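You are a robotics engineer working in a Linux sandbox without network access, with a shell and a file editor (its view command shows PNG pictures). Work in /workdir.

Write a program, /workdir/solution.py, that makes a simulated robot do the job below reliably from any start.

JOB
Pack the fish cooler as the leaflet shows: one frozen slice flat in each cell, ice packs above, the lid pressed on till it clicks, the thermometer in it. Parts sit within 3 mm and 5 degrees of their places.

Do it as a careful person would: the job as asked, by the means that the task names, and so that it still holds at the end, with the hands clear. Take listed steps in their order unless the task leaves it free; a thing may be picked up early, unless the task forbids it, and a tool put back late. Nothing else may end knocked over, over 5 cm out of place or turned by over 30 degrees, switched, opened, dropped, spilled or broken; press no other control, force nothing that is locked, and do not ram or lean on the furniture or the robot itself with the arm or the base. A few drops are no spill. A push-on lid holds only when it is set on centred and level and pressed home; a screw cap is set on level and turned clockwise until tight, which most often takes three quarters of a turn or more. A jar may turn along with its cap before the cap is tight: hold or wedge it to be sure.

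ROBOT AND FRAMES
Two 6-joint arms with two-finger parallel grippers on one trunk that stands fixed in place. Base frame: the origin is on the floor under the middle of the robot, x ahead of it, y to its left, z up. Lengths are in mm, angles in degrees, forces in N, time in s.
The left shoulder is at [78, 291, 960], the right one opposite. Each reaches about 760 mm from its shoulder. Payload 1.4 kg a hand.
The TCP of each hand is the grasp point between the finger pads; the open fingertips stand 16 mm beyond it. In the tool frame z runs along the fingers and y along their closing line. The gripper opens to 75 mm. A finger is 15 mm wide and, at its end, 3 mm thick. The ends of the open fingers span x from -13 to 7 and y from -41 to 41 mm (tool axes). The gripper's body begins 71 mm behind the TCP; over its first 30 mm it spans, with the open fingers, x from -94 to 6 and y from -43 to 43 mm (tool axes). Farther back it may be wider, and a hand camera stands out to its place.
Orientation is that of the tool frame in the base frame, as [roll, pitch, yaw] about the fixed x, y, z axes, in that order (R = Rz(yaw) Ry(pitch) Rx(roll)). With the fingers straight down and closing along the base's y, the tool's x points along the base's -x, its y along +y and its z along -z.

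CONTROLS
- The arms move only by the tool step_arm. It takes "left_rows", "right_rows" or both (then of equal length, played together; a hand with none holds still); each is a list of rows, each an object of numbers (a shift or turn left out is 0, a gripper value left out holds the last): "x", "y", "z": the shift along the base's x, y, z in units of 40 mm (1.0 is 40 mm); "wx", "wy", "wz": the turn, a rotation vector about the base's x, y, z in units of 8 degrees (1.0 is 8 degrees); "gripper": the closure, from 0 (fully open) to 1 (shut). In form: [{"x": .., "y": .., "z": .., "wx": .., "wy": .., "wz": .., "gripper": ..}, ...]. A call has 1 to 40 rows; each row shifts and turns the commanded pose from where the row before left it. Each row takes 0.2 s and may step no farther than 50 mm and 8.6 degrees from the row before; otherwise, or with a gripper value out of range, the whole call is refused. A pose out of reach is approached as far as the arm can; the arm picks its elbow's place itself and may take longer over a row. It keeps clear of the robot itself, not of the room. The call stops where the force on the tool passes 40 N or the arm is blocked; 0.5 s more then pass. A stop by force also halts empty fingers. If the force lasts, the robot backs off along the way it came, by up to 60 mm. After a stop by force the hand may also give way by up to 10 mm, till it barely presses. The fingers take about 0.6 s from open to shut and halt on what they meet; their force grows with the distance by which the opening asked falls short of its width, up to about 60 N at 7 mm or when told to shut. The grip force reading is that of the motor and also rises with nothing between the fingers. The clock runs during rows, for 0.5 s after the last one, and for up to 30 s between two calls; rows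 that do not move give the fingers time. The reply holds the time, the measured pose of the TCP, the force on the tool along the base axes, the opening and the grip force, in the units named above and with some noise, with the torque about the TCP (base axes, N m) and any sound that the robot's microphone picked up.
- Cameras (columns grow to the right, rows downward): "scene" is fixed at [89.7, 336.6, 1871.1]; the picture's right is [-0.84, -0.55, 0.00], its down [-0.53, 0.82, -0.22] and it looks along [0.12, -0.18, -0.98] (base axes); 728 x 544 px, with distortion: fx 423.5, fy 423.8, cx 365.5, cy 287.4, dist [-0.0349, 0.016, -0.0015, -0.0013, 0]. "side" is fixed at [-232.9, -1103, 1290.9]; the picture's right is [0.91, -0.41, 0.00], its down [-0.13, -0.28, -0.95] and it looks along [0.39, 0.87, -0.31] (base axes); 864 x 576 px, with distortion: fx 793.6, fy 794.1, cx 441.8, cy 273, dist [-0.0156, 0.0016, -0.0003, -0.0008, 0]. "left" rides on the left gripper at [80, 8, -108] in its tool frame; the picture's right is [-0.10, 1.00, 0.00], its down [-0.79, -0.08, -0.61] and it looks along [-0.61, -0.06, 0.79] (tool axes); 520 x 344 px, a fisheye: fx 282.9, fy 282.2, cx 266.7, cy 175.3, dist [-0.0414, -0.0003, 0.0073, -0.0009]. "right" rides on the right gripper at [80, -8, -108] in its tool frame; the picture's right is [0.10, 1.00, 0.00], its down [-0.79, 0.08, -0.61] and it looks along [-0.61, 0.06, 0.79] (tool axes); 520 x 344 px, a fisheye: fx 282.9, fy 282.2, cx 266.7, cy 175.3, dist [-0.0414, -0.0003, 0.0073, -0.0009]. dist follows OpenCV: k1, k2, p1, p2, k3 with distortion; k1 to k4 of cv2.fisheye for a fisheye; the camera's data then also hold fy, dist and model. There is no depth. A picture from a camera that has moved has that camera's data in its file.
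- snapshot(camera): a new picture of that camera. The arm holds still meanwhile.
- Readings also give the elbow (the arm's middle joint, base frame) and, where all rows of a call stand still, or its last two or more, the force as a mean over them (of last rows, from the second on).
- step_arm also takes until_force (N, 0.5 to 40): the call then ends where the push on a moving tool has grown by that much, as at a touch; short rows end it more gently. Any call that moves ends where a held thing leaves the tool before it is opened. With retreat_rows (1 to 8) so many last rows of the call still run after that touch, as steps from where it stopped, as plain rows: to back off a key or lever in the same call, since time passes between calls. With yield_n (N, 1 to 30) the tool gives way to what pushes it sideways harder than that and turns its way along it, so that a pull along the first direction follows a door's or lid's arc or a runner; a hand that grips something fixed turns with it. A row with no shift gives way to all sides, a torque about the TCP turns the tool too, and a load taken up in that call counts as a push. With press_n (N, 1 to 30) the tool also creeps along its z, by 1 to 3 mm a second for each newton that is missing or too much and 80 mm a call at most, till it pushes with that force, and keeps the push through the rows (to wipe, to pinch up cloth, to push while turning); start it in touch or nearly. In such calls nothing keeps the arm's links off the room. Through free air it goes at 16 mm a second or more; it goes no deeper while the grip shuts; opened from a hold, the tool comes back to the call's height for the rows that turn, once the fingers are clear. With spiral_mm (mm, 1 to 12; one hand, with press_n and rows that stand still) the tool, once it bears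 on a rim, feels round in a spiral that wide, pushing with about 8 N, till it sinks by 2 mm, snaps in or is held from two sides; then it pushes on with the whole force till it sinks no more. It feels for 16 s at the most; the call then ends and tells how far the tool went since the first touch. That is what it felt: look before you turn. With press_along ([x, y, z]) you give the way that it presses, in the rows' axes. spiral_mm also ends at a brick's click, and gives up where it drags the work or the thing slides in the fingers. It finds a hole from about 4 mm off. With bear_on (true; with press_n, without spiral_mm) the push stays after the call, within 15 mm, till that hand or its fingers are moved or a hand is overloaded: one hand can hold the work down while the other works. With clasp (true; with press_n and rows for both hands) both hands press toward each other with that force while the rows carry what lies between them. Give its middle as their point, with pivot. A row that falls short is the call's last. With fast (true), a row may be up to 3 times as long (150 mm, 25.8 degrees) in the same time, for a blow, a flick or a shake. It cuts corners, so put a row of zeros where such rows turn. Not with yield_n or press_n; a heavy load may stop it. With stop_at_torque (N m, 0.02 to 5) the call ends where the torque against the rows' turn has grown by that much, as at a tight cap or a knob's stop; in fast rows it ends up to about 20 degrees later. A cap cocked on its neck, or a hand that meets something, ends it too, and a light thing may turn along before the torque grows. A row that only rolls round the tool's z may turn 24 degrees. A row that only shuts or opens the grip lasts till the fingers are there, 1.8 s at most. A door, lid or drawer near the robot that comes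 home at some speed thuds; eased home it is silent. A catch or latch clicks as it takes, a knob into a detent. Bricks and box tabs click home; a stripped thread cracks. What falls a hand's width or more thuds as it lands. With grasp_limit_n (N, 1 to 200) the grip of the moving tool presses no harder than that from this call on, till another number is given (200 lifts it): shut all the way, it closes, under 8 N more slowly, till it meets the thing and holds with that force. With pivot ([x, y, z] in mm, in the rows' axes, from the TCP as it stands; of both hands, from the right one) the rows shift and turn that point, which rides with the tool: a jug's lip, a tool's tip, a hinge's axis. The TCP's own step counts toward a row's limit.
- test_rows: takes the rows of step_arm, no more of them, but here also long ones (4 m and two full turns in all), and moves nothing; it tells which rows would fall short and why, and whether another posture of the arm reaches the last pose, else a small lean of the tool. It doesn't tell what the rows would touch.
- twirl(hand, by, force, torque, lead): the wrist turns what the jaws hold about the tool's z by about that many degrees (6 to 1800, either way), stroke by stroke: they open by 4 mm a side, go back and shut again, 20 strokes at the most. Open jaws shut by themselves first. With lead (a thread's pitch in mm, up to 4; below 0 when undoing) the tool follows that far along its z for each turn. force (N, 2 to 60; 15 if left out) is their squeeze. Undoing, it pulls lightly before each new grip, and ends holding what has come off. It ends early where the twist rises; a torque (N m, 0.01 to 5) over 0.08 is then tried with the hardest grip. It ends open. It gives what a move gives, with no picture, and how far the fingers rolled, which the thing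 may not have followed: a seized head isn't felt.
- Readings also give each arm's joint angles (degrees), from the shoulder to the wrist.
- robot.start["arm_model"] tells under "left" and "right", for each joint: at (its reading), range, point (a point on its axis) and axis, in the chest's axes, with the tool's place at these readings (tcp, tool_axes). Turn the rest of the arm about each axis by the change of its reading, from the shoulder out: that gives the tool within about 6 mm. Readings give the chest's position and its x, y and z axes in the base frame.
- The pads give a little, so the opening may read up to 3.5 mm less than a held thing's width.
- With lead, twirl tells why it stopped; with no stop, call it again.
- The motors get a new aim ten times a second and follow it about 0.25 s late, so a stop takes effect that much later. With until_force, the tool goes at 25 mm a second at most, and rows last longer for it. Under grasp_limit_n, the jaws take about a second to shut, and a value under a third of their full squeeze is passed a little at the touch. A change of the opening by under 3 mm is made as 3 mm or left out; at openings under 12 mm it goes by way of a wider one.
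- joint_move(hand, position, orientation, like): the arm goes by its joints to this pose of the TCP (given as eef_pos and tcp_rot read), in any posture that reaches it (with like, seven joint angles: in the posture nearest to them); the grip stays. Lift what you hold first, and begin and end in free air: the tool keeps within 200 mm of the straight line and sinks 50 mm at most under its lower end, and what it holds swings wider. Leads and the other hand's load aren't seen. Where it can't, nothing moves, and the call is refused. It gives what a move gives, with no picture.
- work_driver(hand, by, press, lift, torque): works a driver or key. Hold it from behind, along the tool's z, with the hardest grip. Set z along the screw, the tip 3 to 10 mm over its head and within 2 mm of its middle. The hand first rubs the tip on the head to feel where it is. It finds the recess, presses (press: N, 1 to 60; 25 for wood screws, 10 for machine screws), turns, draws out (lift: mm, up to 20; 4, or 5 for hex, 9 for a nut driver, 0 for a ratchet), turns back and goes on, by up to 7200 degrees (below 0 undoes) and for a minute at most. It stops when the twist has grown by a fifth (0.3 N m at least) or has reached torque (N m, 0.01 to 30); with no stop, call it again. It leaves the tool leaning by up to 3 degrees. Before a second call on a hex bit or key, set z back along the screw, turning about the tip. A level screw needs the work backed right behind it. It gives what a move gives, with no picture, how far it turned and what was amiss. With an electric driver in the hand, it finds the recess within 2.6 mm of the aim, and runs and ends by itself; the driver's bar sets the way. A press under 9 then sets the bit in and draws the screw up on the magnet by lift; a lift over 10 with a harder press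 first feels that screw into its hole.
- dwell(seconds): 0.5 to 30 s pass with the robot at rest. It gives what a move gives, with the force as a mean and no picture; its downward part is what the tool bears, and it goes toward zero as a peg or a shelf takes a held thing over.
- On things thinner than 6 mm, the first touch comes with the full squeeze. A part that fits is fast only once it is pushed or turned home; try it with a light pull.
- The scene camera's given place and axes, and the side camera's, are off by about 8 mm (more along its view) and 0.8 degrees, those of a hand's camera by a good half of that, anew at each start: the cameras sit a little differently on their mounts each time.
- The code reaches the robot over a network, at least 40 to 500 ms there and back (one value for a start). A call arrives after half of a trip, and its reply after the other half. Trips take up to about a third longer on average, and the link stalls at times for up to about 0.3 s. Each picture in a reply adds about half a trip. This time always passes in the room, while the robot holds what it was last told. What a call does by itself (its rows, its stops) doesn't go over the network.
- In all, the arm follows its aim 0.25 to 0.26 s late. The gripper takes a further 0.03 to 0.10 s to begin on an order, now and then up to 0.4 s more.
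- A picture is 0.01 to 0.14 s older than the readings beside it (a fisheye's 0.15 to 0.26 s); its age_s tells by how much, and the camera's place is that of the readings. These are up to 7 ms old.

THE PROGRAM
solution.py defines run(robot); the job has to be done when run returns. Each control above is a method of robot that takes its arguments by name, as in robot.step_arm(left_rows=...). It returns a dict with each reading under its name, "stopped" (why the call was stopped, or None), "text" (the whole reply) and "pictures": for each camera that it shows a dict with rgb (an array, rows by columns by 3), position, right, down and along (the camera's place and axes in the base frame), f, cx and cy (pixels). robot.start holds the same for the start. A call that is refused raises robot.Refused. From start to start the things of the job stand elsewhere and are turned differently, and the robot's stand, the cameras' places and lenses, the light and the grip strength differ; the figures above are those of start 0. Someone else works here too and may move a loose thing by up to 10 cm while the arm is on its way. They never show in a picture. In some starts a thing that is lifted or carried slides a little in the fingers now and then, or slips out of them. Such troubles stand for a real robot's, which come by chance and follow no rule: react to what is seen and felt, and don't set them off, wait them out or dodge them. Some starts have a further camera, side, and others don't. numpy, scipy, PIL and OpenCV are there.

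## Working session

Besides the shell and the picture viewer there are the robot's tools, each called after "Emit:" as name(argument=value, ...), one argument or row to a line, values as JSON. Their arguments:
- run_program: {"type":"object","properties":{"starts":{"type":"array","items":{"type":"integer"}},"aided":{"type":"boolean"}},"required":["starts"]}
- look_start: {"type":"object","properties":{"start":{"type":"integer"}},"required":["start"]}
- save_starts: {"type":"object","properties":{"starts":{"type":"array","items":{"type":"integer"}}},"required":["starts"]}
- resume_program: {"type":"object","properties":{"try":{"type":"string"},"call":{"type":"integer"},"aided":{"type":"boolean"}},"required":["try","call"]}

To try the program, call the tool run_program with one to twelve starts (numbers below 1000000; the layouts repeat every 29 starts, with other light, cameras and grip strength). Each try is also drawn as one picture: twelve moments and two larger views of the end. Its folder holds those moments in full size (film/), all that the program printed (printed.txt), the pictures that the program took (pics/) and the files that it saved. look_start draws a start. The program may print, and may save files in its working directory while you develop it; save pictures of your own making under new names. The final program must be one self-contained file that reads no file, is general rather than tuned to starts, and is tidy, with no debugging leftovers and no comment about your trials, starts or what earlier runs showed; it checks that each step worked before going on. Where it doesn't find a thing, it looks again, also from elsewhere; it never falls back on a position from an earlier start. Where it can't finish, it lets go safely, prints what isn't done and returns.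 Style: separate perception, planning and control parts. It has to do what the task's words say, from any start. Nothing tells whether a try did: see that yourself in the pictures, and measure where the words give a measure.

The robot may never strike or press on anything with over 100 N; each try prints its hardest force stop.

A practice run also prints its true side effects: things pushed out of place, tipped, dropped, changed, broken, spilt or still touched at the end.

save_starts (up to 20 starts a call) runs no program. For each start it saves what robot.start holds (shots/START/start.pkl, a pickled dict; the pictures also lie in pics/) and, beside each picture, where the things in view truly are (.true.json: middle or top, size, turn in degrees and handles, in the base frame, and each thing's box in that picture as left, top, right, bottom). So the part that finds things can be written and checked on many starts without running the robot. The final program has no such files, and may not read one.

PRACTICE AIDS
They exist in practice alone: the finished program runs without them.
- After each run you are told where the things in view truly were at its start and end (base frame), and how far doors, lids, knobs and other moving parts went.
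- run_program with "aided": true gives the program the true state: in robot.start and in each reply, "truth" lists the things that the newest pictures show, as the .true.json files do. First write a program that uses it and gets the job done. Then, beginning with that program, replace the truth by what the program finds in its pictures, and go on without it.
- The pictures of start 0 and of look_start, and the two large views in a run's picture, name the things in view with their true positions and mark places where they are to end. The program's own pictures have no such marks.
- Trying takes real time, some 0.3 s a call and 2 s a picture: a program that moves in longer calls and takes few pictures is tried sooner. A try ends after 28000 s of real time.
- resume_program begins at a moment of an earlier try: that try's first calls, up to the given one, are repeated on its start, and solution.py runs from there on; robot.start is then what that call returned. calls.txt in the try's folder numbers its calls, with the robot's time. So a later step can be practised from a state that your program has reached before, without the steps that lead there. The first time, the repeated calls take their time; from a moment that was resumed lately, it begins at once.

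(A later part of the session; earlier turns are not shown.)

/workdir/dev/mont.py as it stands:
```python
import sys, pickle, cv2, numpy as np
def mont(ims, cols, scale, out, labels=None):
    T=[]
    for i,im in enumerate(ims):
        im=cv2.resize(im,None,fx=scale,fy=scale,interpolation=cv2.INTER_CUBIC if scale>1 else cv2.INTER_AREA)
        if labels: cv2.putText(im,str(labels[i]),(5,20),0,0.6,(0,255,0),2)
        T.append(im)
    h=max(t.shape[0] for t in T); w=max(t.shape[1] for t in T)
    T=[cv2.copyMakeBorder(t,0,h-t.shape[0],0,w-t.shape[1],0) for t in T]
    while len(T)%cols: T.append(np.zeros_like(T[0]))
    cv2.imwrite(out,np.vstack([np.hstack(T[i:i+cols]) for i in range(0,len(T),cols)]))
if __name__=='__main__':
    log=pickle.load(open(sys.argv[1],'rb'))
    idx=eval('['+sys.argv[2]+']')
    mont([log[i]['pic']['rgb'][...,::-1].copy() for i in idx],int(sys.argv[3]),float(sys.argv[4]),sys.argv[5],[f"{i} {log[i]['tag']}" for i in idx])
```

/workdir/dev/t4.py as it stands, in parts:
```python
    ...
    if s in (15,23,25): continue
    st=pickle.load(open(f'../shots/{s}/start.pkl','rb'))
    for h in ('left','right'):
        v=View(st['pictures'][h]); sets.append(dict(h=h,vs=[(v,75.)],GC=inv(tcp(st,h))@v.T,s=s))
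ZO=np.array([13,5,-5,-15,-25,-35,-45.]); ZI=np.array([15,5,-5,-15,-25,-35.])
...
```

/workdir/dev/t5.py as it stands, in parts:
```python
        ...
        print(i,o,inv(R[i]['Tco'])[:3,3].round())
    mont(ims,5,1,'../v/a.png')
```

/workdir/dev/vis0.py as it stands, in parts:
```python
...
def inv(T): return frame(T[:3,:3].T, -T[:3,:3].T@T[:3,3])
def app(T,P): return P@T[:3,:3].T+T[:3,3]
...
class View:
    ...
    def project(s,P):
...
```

```bash
cd /workdir; grep -v '^snap\|^right\|^chest' runs/007_start0/out.txt | cut -c1-110;  grep -v '^snap\|^right\|^chest' runs/007_start4/out.txt | cut -c1-110 | head -67
```

```text
integ [-1.7 -0.8 -0.6 -0.   0.2  0.1] 1.8
    [ 0.8  0.2  0.3 -0.1 -0.1  0.2] [-2.1, -0.5, 0.2]
    [ 0.9  0.4  0.5 -0.  -0.1 -0.3] [-0.1, -1.4, 0.2]
    [-0.3  0.5 -1.1  0.1 -0.  -0.1] [-1.4, 0.7, 0.0]
    [-0.7 -0.7 -1.2 -0.  -0.  -0.2] [-3.1, 0.4, -0.4]
    [-0.4  1.1  0.   0.1  0.2  0.1] [-6.0, 1.3, -0.8]
integ [ 0.5  0.4 -2.6  0.3  0.1 -0.5] 13.3
    [ 0.8  0.3 -0.3  0.1 -0.   0.2] [1.3, -0.1, -0.5]
    [ 0.9 -0.6  1.4 -0.1 -0.3  0.2] [1.4, -0.3, 0.4]
    [-0.8  0.6  0.8 -0.2  0.1  0.1] [0.5, 0.4, 0.3]
    [-0.8 -0.3  0.7 -0.1 -0.1  0.1] [0.9, 0.5, 0.3]
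    [-0.9 -0.3  0.6 -0.1  0.   0.1] [-0.1, 0.2, -0.2]
integ [-0.2  2.2  0.6  0.2 -0.2  0.3] 26.1
    [ 0.4 -0.4  0.5 -0.2 -0.1  0.1] [-1.6, 0.5, -1.0]
    [ 0.4 -0.5  0.5 -0.1 -0.1  0.1] [-1.2, 0.8, -1.1]
    [ 0.7  0.   0.7 -0.1 -0.2  0.1] [3.6, -0.5, 0.9]
    [-1.  -0.6 -0.8  0.1  0.4 -0.2] [-0.1, 1.4, -0.3]
    [-1.  -0.1 -1.5  0.2  0.5 -0.2] [-1.4, 1.8, -0.1]
integ [-1.6 -0.9 -2.2 -0.1  0.1 -0.4] 37.3
    [-0.5 -0.1 -0.5  0.2  0.1  0.1] [-2.1, 0.9, -1.2]
    [ 1.1  0.   0.9 -0.2 -0.1  0. ] [1.3, 0.2, 0.3]
    [ 1.   0.7  0.8 -0.2 -0.1  0. ] [1.8, -0.2, -0.1]
    [-0.2  0.9  0.3  0.2  0.2  0.1] [-0.6, 0.1, 0.8]
    [ 0.5 -0.5 -0.4  0.1 -0.3  0. ] [-2.3, 1.9, -2.1]
dither [-0.5  0.6 -2.1 -0.1  0.1 -0. ] 49.1
    [-0.2 -0.4 -0.8 -0.1  0.1 -0.1] [-5.3, 2.2, -1.6]
    [-0.5 -0.1 -1.3 -0.1  0.2 -0.1] [-1.1, -0.1, -0.6]
dither [ 0.4  1.1 -0.6  0.  -0.2 -0.1] 59.0
    [-1.1  0.9 -1.3  0.1 -0.   0. ] [-1.9, 0.4, -0.3]
    [-1.1  1.3 -1.2  0.1 -0.  -0.1] [-0.7, -0.1, -1.1]
dither [ 0.3  0.8 -0.4  0.1  0.1  0.2] 70.5
    [-0.3  0.5 -1.6  0.1  0.  -0. ] [-0.5, 0.5, -0.1]
    [-1.3  1.6 -0.3  0.   0.1  0.1] [3.5, -1.0, -0.2]
dither [ 1.2 -0.6  0.3 -0.4  0.1 -0.1] 80.3
    [-0.9  0.7 -1.3 -0.3  0.5 -0. ] [0.8, -0.7, -0.1]
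    [-1.  -0.4 -0.3 -0.2  0.4 -0.1] [-0.3, 0.4, -0.3]
dither2 [ 0.3  1.1 -0.5 -0.2  0.1  0.2] 88.7
    [-0.5  0.   0.  -0.3 -0.   0.1] [-3.7, 3.4, -1.4]
    [-0.3  1.1  0.3 -0.2  0.1  0.2] [0.1, -0.4, -0.4]
dither2 [ 0.1  0.2  0.   0.1 -0.3 -0.1] 98.9
    [ 0.1  0.3 -0.1 -0.1 -0.3 -0. ] [0.2, -0.8, 0.2]
    [ 0.5  0.  -1.2 -0.3 -0.1  0.1] [1.5, -1.1, 0.3]
dither2 [ 0.5  1.2  0.4 -0.2  0.1  0.1] 110.4
    [-1.   1.1  0.3 -0.1  0.4 -0. ] [2.4, -0.6, -0.6]
    [-1.7  0.6 -0.4 -0.1  0.4  0.1] [0.3, -0.6, -0.4]
dither2 [ 0.9 -0.3  1.6 -0.3 -0.2 -0.1] 120.0
    [-0.6  0.6  0.2 -0.3 -0.   0.1] [-0.8, -0.3, -0.4]
    [ 0.9  1.8  1.3 -0.4 -0.3  0.3] [3.1, -1.1, 0.0]
top [ 0.3  0.2  3.3 -0.3 -0.5 -0.2]
down 840.0 [-0.5  0.2  2.7 -0.1  0.  -0.1] [-2.9, 0.3, 0.5]
down 830.0 [ 1.9  0.6  4.  -0.2 -0.3 -0. ] [-0.1, 0.8, 1.1]
down 820.0 [ 2.1  0.7  4.  -0.2 -0.2  0.1] [-0.6, 0.4, 1.0]
down 810.0 [ 2.2  0.8  3.6 -0.2 -0.3  0.1] [-0.1, -0.2, 1.9]
down 800.0 [ 2.4  1.   3.7 -0.2 -0.2  0.1] [3.6, -2.1, 0.0]
down 790.0 [ 2.   0.2  4.  -0.2 -0.2  0.1] [0.5, -0.3, 2.4]
down 780.0 [ 2.1  0.1  3.6 -0.2 -0.2  0.1] [0.4, -0.7, 0.8]
down 770.0 [ 2.   0.1  3.8 -0.2 -0.2  0.1] [-0.4, 0.7, 0.7]
press 766.0 [ 1.7  0.4  4.4 -0.2 -0.2  0.1] [-0.9, 0.0, 0.7] None
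press 763.0 [ 1.7 -0.1  6.5 -0.2 -0.2 -0. ] [-0.5, 0.3, 4.2] None
press 760.0 [ 1.9  0.2  9.3 -0.2 -0.2  0.1] [-3.8, 1.8, 4.8] None
press 757.0 [ 1.8  0.  12.2 -0.2 -0.2  0.1] [-1.2, 0.9, 6.6] None
press 754.0 [ 1.9  0.2 14.7 -0.2 -0.2  0.1] [-3.3, 1.3, 8.5] None
press 750.0 [ 1.8 -0.2 18.4 -0.2 -0.2  0.1] [-3.1, 1.0, 10.0] None
press 745.0 [ 1.9  0.6 22.7 -0.2 -0.2  0.1] [-1.8, 0.4, 13.9] None
up [ 0.2 -0.2  1.8 -0.1  0.1 -0. ]
time_s: 165.5
left_eef_pos: [415.0, 180.4, 770.4]
left_tcp_rot: [-179.9, 9.8, -179.9]
left_force: [-0.5, 0.1, -0.5]
left_ft_torque: [-0.01, 0.04, -0.03]
left_grip_width: 0.0
left_finger_force: 45.0
left_joint angles: [17.9, 36.9, 0.0, 105.1, 28.6, 92.9, 17.7]
left_elbow: [229.9, 244.9, 1171.1]
left joints allow a turn about the tool's z of: [140.0, -100.0]
up [ 0.2  0.4 -3.8 -0.1  0.1 -0.1]
[ 6.5 -2.2  1.1 -0.9 -0.9  0.1] [2.6, -0.5, 1.7]
integ [-2.8 -4.   1.9 -0.2  0.2  0.1] 1.9
    [ 0.2  1.2 -0.6 -0.1  0.3  0.1] [2.2, -1.6, -0.8]
    [ 2.   0.2 -0.7 -0.  -0.2 -0.3] [1.0, 0.2, 0.8]
    [-0.1  2.  -2.3  0.2  0.   0.2] [6.0, -2.1, -0.1]
    [-0.4  0.9 -1.3 -0.   0.1 -0. ] [-0.7, 0.3, -1.0]
    [ 0.   0.2 -0.3 -0.   0.  -0.1] [-0.3, -0.3, -0.5]
integ [ 1.6  0.5 -2.7  0.2  0.  -0.5] 11.6
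    [ 0.4  0.5 -0.5  0.1 -0.  -0.1] [1.6, -1.3, -0.1]
    [-1.2 -1.5 -0.3 -0.2  0.3  0.1] [-4.3, 1.1, -0.6]
    [-0.4  0.   0.9 -0.  -0.1  0.3] [1.7, -0.9, -0.2]
    [-0.4  0.3  0.9 -0.1 -0.1  0.4] [0.8, 0.2, -0.4]
    [-0.9 -0.5  0.6 -0.1  0.  -0.2] [-1.4, 0.1, 0.8]
integ [ 0.4  3.1  1.   0.5 -0.2  0.3] 23.0
    [ 0.8 -1.4  0.  -0.2 -0.1 -0.1] [-5.4, 1.9, -0.8]
    [ 1.  -0.4  0.  -0.1 -0.  -0. ] [1.7, -1.3, -0.4]
    [-1.1  0.9 -1.3  0.   0.4 -0.1] [1.3, 0.0, -0.1]
    [-1.   0.1 -0.5  0.1  0.3 -0.2] [4.3, -2.2, 0.3]
    [-0.5  0.4 -0.6  0.2  0.1 -0. ] [-0.1, -0.1, -0.8]
integ [ 0.7 -0.7 -2.3 -0.1  0.6 -0.4] 32.7
    [-0.8 -0.1  0.5  0.  -0.   0.2] [-1.1, -0.8, -0.6]
    [-0.6  0.4  0.2  0.  -0.   0.2] [0.2, -0.2, 0.2]
    [ 0.7  0.5  1.5  0.1 -0.2  0.1] [-1.2, -0.6, -0.8]
    [ 1.   0.5  1.5 -0.  -0.3  0. ] [0.2, -0.3, 0.7]
    [ 1.5 -0.2  1.5 -0.  -0.4  0. ] [-0.3, 0.4, 0.5]
dither [ 1.2  1.3  0.6  0.2  0.1 -0.1] 42.5
    [ 1.4  1.4  0.1  0.2  0.1 -0.1] [0.4, 0.3, 0.2]
    [ 0.5  1.8  0.3  0.2  0.2 -0.1] [-2.1, 0.6, -0.3]
dither [ 2.1  1.1  0.9 -0.1 -0.3 -0. ] 51.6
    [0.7 1.6 0.3 0.  0.1 0. ] [-1.3, 0.6, 0.0]
    [ 1.   1.4  0.5 -0.1  0.1 -0.1] [0.8, 0.2, -0.3]
dither [0.5 3.4 0.  0.1 0.2 0.3] 62.4
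    [1.5 2.2 0.6 0.2 0.1 0.1] [3.8, -1.3, 0.7]
    [0.5 2.5 0.9 0.2 0.1 0.1] [-0.9, 1.4, -0.8]
dither [ 1.5  0.6 -0.1 -0.4  0.3 -0.1] 71.4
    [ 0.3  0.6  0.9 -0.3  0.3 -0.1] [-3.1, 0.6, -0.8]
    [ 0.8  1.4  0.8 -0.3  0.2  0.1] [2.1, -0.4, 0.4]
dither2 [ 1.7  1.5  0.4 -0.1 -0.1 -0. ] 79.2
    [ 2.7  1.1  2.3 -0.2  0.1 -0.1] [1.0, -0.1, -0.4]
    [ 1.1  1.4 -0.7 -0.1  0.2 -0.1] [-0.4, 0.6, -0.5]
dither2 [ 0.5  0.1  0.2  0.   0.  -0.2] 88.3
    [ 1.3  1.8 -0.2 -0.2  0.1 -0.1] [-0.4, 0.0, -1.0]
    [ 0.6  2.6  1.2 -0.1  0.1  0. ] [-1.8, 0.5, -0.3]
dither2 [1.4 2.3 2.  0.1 0.3 0.1] 99.1
    [ 1.1  2.9  0.2 -0.   0.2  0.2] [-0.3, 0.1, -1.7]
    [ 1.   1.3  0.1 -0.   0.2  0. ] [-4.3, 2.2, -0.6]
dither2 [ 1.9  1.1 -0.1 -0.2  0.1  0. ] 108.1
    [ 2.   3.8  1.  -0.2 -0.   0.4] [-4.2, 0.8, -0.6]
    [ 1.8  2.8  1.4 -0.3  0.3 -0. ] [-0.5, 0.1, -1.1]
top [ 5.2  2.2  2.6  0.1 -0.2 -0.2]
down 840.0 [ 3.1  1.7  4.5 -0.  -0.3 -0.2] [1.8, -0.3, 1.7]
down 830.0 [ 2.3  1.1  5.2 -0.  -0.4 -0.2] [1.2, 0.8, 1.0]
down 820.0 [ 2.4  2.6  4.  -0.  -0.4  0. ] [0.3, -0.1, 2.0]
down 810.0 [ 2.3  2.2  3.8 -0.3 -0.2  0. ] [-0.5, 0.0, 0.1]
down 800.0 [ 1.7  2.1  5.1 -0.2 -0.1  0.1] [-0.1, -1.4, 0.9]
down 790.0 [ 2.4  1.6  5.1 -0.2 -0.1 -0. ] [-0.1, -0.5, 0.6]
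down 780.0 [ 3.   1.8  6.1 -0.2 -0.2  0.1] [-0.1, -0.6, 0.7]
down 770.0 [ 2.8  1.6  4.  -0.2 -0.   0.1] [-3.1, -0.6, 0.6]
press 766.0 [ 3.   1.1  5.  -0.3 -0.2  0. ] [1.0, -0.3, 0.6] None
press 763.0 [ 3.   1.8  7.  -0.3 -0.2  0. ] [-2.4, 0.5, 2.4] None
press 760.0 [ 3.3  1.1  9.9 -0.2 -0.2  0.1] [-1.6, 1.0, 4.8] None
press 757.0 [ 3.2  1.2 12.7 -0.2 -0.2  0.1] [0.0, 0.5, 6.5] None
press 754.0 [ 3.5  1.6 15.6 -0.3 -0.2  0. ] [0.1, -1.1, 6.4] None
press 750.0 [ 3.   1.1 19.1 -0.3 -0.2  0. ] [0.7, 0.7, 8.1] None
press 745.0 [ 3.   1.3 23.7 -0.3 -0.2  0. ] [-2.7, 1.1, 9.8] None
up [-0.7  1.2  0.7 -0.2  0.2 -0. ]
time_s: 147.4
left_eef_pos: [443.2, 170.4, 770.5]
```

```bash
cd /workdir/dev; cat > t7.py <<'E'
from vis0 import *
import json
from mont import mont
np.set_printoptions(precision=2,suppress=True,linewidth=200)
S={}
W,H=900,900
im=np.full((H,W,3),255,np.uint8)
def put(c,col,r=2):
    c=np.asarray(c,float)+8; a=np.log(c[0]/c[1]); b=np.log(c[2]/c[1])
    cv2.circle(im,(int(600+a*400),int(300-b*300)),r,col,-1)
for s in range(40):
    st=pickle.load(open(f'../shots/{s}/start.pkl','rb'))
    for c in ('scene','left','right'):
        rgb=st['pictures'][c]['rgb'].astype(float); v=View(st['pictures'][c])
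        for t in json.load(open(f'../shots/{s}/pics/000_{c}.true.json'))['things']:
            x0,y0,x1,y1=t['box']; P=rgb[y0:y1+1,x0:x1+1].reshape(-1,3)
            if len(P)<150: continue
            n=t['name']; L=np.log(P+8)
            if 'slice' in n: k='pink'; f=L[:,0]-L[:,1]; q=(60,75)
            elif 'ice pack' in n: k='cyan'; f=P[:,1]-P[:,0]; q=(80,90)
            elif 'base' in n: k='blue'; f=L[:,2]-L[:,0]; q=(93,97)
            elif 'divider' in n: k='yellow'; f=L[:,0]-L[:,2]; q=(93,97)
            elif 'lid' in n: k='white'; f=P.sum(1); q=(70,80)
            elif 'tray' in n:
                k='tray'; f=P.sum(1); q=(25,35)
                if c=='scene':
                    u=v.project(app(inv(v.T),np.array([[t['centre'][0]+dx,t['centre'][1]+(230 if 'right' in n else -230),740.] for dx in (-150,-120)]))).astype(int)
                    for uu in u:
                        if 0<uu[0]<720 and 0<uu[1]<540: S.setdefault('table',[]).append(rgb[uu[1]-2:uu[1]+3,uu[0]-2:uu[0]+3].reshape(-1,3).mean(0))
            else: continue
            lo,hi=np.percentile(f,q); S.setdefault(k,[]).append(P[(f>=lo)&(f<=hi)].mean(0))
cols=dict(pink=(200,100,255),cyan=(255,200,0),blue=(255,0,0),yellow=(0,200,220),white=(150,150,150),tray=(0,0,0),table=(0,120,0))
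for k,v in S.items():
    v=np.array(v); print(k,len(v),'G pct',np.percentile(v[:,1],[2,50,98]))
    for c in v: put(c,cols[k])
for a in np.arange(-1.4,.7,.2): cv2.putText(im,'%.1f'%a,(int(600+a*400)-10,890),0,.4,(0,0,0)); cv2.line(im,(int(600+a*400),0),(int(600+a*400),880),(220,220,220))
for b in np.arange(-1.8,1,.2): cv2.putText(im,'%.1f'%b,(0,int(300-b*300)),0,.4,(0,0,0)); cv2.line(im,(30,int(300-b*300)),(900,int(300-b*300)),(220,220,220))
# trunk
ims=[]
for s in (2,5):
    st=pickle.load(open(f'../shots/{s}/start.pkl','rb')); v=View(st['pictures']['scene'])
    X,Y=np.meshgrid(np.arange(250,-200,-1.),np.arange(500,-500,-1.),indexing='ij')
    uv=v.project(app(inv(v.T),np.stack([X,Y,X*0+893],-1))).astype(np.float32)
    r=cv2.remap(v.p['rgb'][...,::-1].copy(),uv[...,0],uv[...,1],cv2.INTER_LINEAR)
    for x in range(-200,250,50):
        for y in range(-500,500,50): cv2.circle(r,(500-y,250-x),2,(0,0,255) if x and y else (0,255,0),-1)
    ims.append(r)
cv2.imwrite('../v/a.png',np.hstack([im,np.vstack(ims)]))
E
python3 t7.py
```

```text
Traceback (most recent call last):
  File "/workdir/dev/t7.py", line 16, in <module>
    x0,y0,x1,y1=t['box']; P=rgb[y0:y1+1,x0:x1+1].reshape(-1,3)
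                ~^^^^^^^
KeyError: 'box'
```

View /workdir/v/a.png

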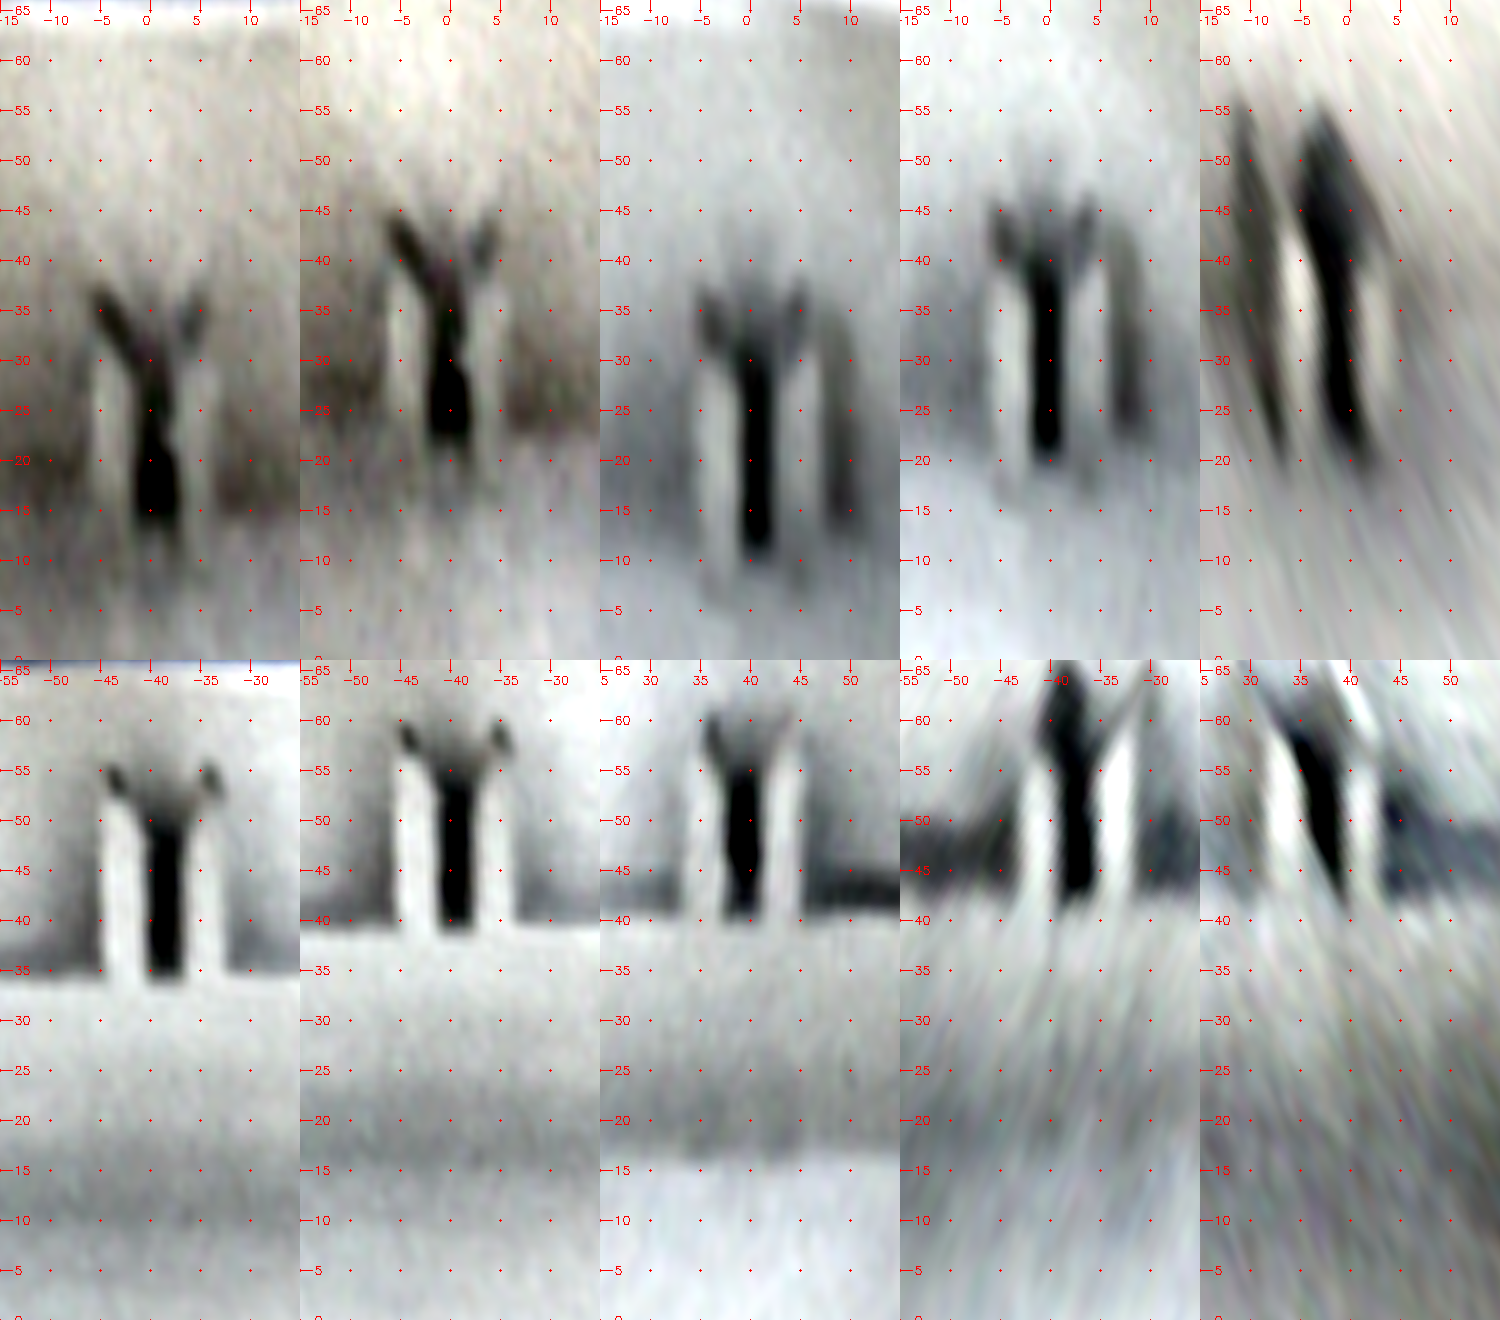

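```bash
cd /workdir; ls; ls dev runs; cat dev/lib0.py dev/vis0.py; cat dev/t7.py
```

```text
dev
pics
runs
shots
solution.py
start0
v
dev:
__pycache__
cal.pkl
lib0.py
mont.py
t1.py
t2.py
t3.py
t4.py
t5.py
t6.py
t7.py
vis0.py

runs:
003_start7
004_start0
005_start0
006_start0
006_start15
006_start23
006_start25
007_start0
007_start4
import numpy as np, pickle, math
from scipy.spatial.transform import Rotation as Rot
DOWN = np.diag([-1.,1.,-1.])
def rz(d): return Rot.from_euler('z', d, degrees=True).as_matrix()
def ry(d): return Rot.from_euler('y', d, degrees=True).as_matrix()
def rx(d): return Rot.from_euler('x', d, degrees=True).as_matrix()
def tool(yaw=0, tilt=0, roll=0): return rz(yaw) @ ry(-tilt) @ rx(roll) @ DOWN
class Dev:
    def __init__(s, robot):
        s.robot = robot; s.r = robot.start; s.log = []; s.n = 0
    def pose(s, h):
        return np.array(s.r[h+'_eef_pos']), Rot.from_euler('xyz', s.r[h+'_tcp_rot'], degrees=True).as_matrix()
    def rows(s, h, p, R=None, step=40, grip=None):
        p0, R0 = s.pose(h)
        d = np.array(p, float) - p0
        w = np.zeros(3) if R is None else Rot.from_matrix(R @ R0.T).as_rotvec(degrees=True)
        n = max(1, math.ceil(np.linalg.norm(d)/step), math.ceil(np.linalg.norm(w)/8))
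        row = dict(zip(['x','y','z','wx','wy','wz'], map(float, np.r_[d/40/n, w/8/n])))
        if grip is not None: row['gripper'] = grip
        return [row]*n
    def call(s, h, rows, **k):
        s.r = s.robot.step_arm(**{h+'_rows': rows}, **k)
        r = s.r
        print(h, 't', r['time_s'], r[h+'_eef_pos'], r[h+'_tcp_rot'], 'F', r[h+'_force'], 'w', r[h+'_grip_width'], r[h+'_finger_force'], 'q', r[h+'_joint angles'], r['stopped'], {k:v for k,v in r.items() if 'sound' in k})
        return r
    def go(s, h, p, R=None, step=40, grip=None, still=1, **k):
        return s.call(h, s.rows(h, p, R, step, grip) + [{}]*0 + [{'x':0.0}]*still, **k)
    def grip(s, h, width, **k):
        return s.call(h, [{'gripper': 1-width/75}], **k)
    def snap(s, cam, tag=''):
        r = s.robot.snapshot(camera=cam)
        s.log.append(dict(tag=tag, cam=cam, pic=r['pictures'][cam], truth=r.get('truth'), read={k:v for k,v in s.r.items() if k not in ('pictures','truth')}))
        print('snap', len(s.log)-1, cam, tag)
        pickle.dump(s.log, open('log.pkl','wb'))
        return r
import numpy as np, cv2, pickle
from scipy.spatial.transform import Rotation as Rot
from scipy.ndimage import map_coordinates, gaussian_filter1d
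def frame(R=np.eye(3), p=(0,0,0)):
    T=np.eye(4); T[:3,:3]=R; T[:3,3]=p; return T
def inv(T): return frame(T[:3,:3].T, -T[:3,:3].T@T[:3,3])
def app(T,P): return P@T[:3,:3].T+T[:3,3]
def flat(x,y,z,yaw): return frame(Rot.from_euler('z',yaw,degrees=True).as_matrix(),(x,y,z))
def twist(v): return frame(Rot.from_rotvec(v[3:],degrees=True).as_matrix(), v[:3])
def untwist(T): return np.r_[T[:3,3],Rot.from_matrix(T[:3,:3]).as_rotvec(degrees=True)]
class View:
    def __init__(s,p):
        s.rgb=p['rgb'].astype(np.float32); s.p=p
        R=np.array([p['right'],p['down'],p['along']]).T
        s.T=frame(Rot.from_matrix(R).as_matrix(),p['position'])
        s.f=np.array([p['f'],p['fy']]); s.c=np.array([p['cx'],p['cy']]); s.k=np.array(p['dist']); s.fish=p['model']=='fisheye'
    def project(s,P):
        k=s.k
        if s.fish:
            r=np.hypot(P[...,0],P[...,1])+1e-9; t=np.arctan2(r,P[...,2]); t2=t*t
            d=t*(1+t2*(k[0]+t2*(k[1]+t2*(k[2]+t2*k[3]))))
            return P[...,:2]*(d/r)[...,None]*s.f+s.c
        x,y=P[...,0]/P[...,2],P[...,1]/P[...,2]; r2=x*x+y*y
        g=1+r2*(k[0]+r2*(k[1]+r2*k[4]))
        return np.stack([x*g+2*k[2]*x*y+k[3]*(r2+2*x*x), y*g+k[2]*(r2+2*y*y)+2*k[3]*x*y],-1)*s.f+s.c
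    def rays(s,uv):
        uv=np.asarray(uv,float).reshape(-1,1,2); K=np.array([[s.f[0],0,s.c[0]],[0,s.f[1],s.c[1]],[0,0,1]])
        q=(cv2.fisheye.undistortPoints(uv,K,s.k) if s.fish else cv2.undistortPoints(uv,K,s.k)).reshape(-1,2)
        r=np.c_[q,np.ones(len(q))]; return r/np.linalg.norm(r,axis=1,keepdims=True)
def rect(a,b,z,step=4,gap=8):
    P=[];N=[];T=[]
    for sx in(-1,1):
        for t in np.arange(-b+gap,b-gap+.1,step): P.append((sx*a,t,z));N.append((sx,0,0));T.append((0,1,0))
        for t in np.arange(-a+gap,a-gap+.1,step): P.append((t,sx*b,z));N.append((0,sx,0));T.append((1,0,0))
    return np.array(P,float),np.array(T,float),np.array(N,float)
def search(v,F,Tco,P,T,N,R,thr=12):
    u=v.project(app(Tco,P)); t=v.project(app(Tco,P+T*.5))-u; t/=np.linalg.norm(t,axis=1,keepdims=True)
    n=np.c_[-t[:,1],t[:,0]]; n*=np.sign(((v.project(app(Tco,P+N*.5))-u)*n).sum(1))[:,None]
    s=np.arange(-R-1,R+1.01,.5)
    prof=0
    for a in(-1,0,1):
        q=u[:,None]+s[None,:,None]*n[:,None]+a*t[:,None]
        prof=prof+map_coordinates(F,[q[...,1],q[...,0]],order=1,cval=np.nan)/3
    g=np.nan_to_num(prof[:,4:]-prof[:,:-4],nan=-1e3); s=s[2:-2]
    i=np.clip(g.argmax(1),1,len(s)-2); k=np.arange(len(P))
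    a,b,c=g[k,i-1],g[k,i],g[k,i+1]
    ok=(b>thr)&(b>=a)&(b>=c)&(a>-500)&(c>-500)
    off=s[i]+.25*(a-c)/np.minimum(a-2*b+c,-1e-6)
    return u+off[:,None]*n,n,ok
def fit(v,F,Tco,P,T,N,Rs=(14,8,4,2.5,2),thr=35):
    for R in Rs:
        q,n,ok=search(v,F,Tco,P,T,N,R,thr)
        res=lambda M:((v.project(app(M,P[ok]))-q[ok])*n[ok]).sum(1)
        for it in range(6):
            r=res(Tco); J=np.array([(res(Tco@twist(np.eye(6)[j]*1e-3))-r)/1e-3 for j in range(6)]).T
            w=1/(1+(r/max(.4,R/(2+it*2)))**2)
            Tco=Tco@twist(-np.linalg.solve(J.T@(w[:,None]*J)+1e-3*np.eye(6),J.T@(w*r)))
    return Tco,res(Tco),q,n,ok
from vis0 import *
import json
from mont import mont
np.set_printoptions(precision=2,suppress=True,linewidth=200)
S={}
W,H=900,900
im=np.full((H,W,3),255,np.uint8)
def put(c,col,r=2):
    c=np.asarray(c,float)+8; a=np.log(c[0]/c[1]); b=np.log(c[2]/c[1])
    cv2.circle(im,(int(600+a*400),int(300-b*300)),r,col,-1)
for s in range(40):
    st=pickle.load(open(f'../shots/{s}/start.pkl','rb'))
    for c in ('scene','left','right'):
        rgb=st['pictures'][c]['rgb'].astype(float); v=View(st['pictures'][c])
        for t in json.load(open(f'../shots/{s}/pics/000_{c}.true.json'))['things']:
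            x0,y0,x1,y1=t['box']; P=rgb[y0:y1+1,x0:x1+1].reshape(-1,3)
            if len(P)<150: continue
            n=t['name']; L=np.log(P+8)
            if 'slice' in n: k='pink'; f=L[:,0]-L[:,1]; q=(60,75)
            elif 'ice pack' in n: k='cyan'; f=P[:,1]-P[:,0]; q=(80,90)
            elif 'base' in n: k='blue'; f=L[:,2]-L[:,0]; q=(93,97)
            elif 'divider' in n: k='yellow'; f=L[:,0]-L[:,2]; q=(93,97)
            elif 'lid' in n: k='white'; f=P.sum(1); q=(70,80)
            elif 'tray' in n:
                k='tray'; f=P.sum(1); q=(25,35)
                if c=='scene':
                    u=v.project(app(inv(v.T),np.array([[t['centre'][0]+dx,t['centre'][1]+(230 if 'right' in n else -230),740.] for dx in (-150,-120)]))).astype(int)
                    for uu in u:
                        if 0<uu[0]<720 and 0<uu[1]<540: S.setdefault('table',[]).append(rgb[uu[1]-2:uu[1]+3,uu[0]-2:uu[0]+3].reshape(-1,3).mean(0))
            else: continue
            lo,hi=np.percentile(f,q); S.setdefault(k,[]).append(P[(f>=lo)&(f<=hi)].mean(0))
cols=dict(pink=(200,100,255),cyan=(255,200,0),blue=(255,0,0),yellow=(0,200,220),white=(150,150,150),tray=(0,0,0),table=(0,120,0))
for k,v in S.items():
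    v=np.array(v); print(k,len(v),'G pct',np.percentile(v[:,1],[2,50,98]))
    for c in v: put(c,cols[k])
for a in np.arange(-1.4,.7,.2): cv2.putText(im,'%.1f'%a,(int(600+a*400)-10,890),0,.4,(0,0,0)); cv2.line(im,(int(600+a*400),0),(int(600+a*400),880),(220,220,220))
for b in np.arange(-1.8,1,.2): cv2.putText(im,'%.1f'%b,(0,int(300-b*300)),0,.4,(0,0,0)); cv2.line(im,(30,int(300-b*300)),(900,int(300-b*300)),(220,220,220))
# trunk
ims=[]
for s in (2,5):
    st=pickle.load(open(f'../shots/{s}/start.pkl','rb')); v=View(st['pictures']['scene'])
    X,Y=np.meshgrid(np.arange(250,-200,-1.),np.arange(500,-500,-1.),indexing='ij')
    uv=v.project(app(inv(v.T),np.stack([X,Y,X*0+893],-1))).astype(np.float32)
    r=cv2.remap(v.p['rgb'][...,::-1].copy(),uv[...,0],uv[...,1],cv2.INTER_LINEAR)
    for x in range(-200,250,50):
        for y in range(-500,500,50): cv2.circle(r,(500-y,250-x),2,(0,0,255) if x and y else (0,255,0),-1)
    ims.append(r)
cv2.imwrite('../v/a.png',np.hstack([im,np.vstack(ims)]))
```

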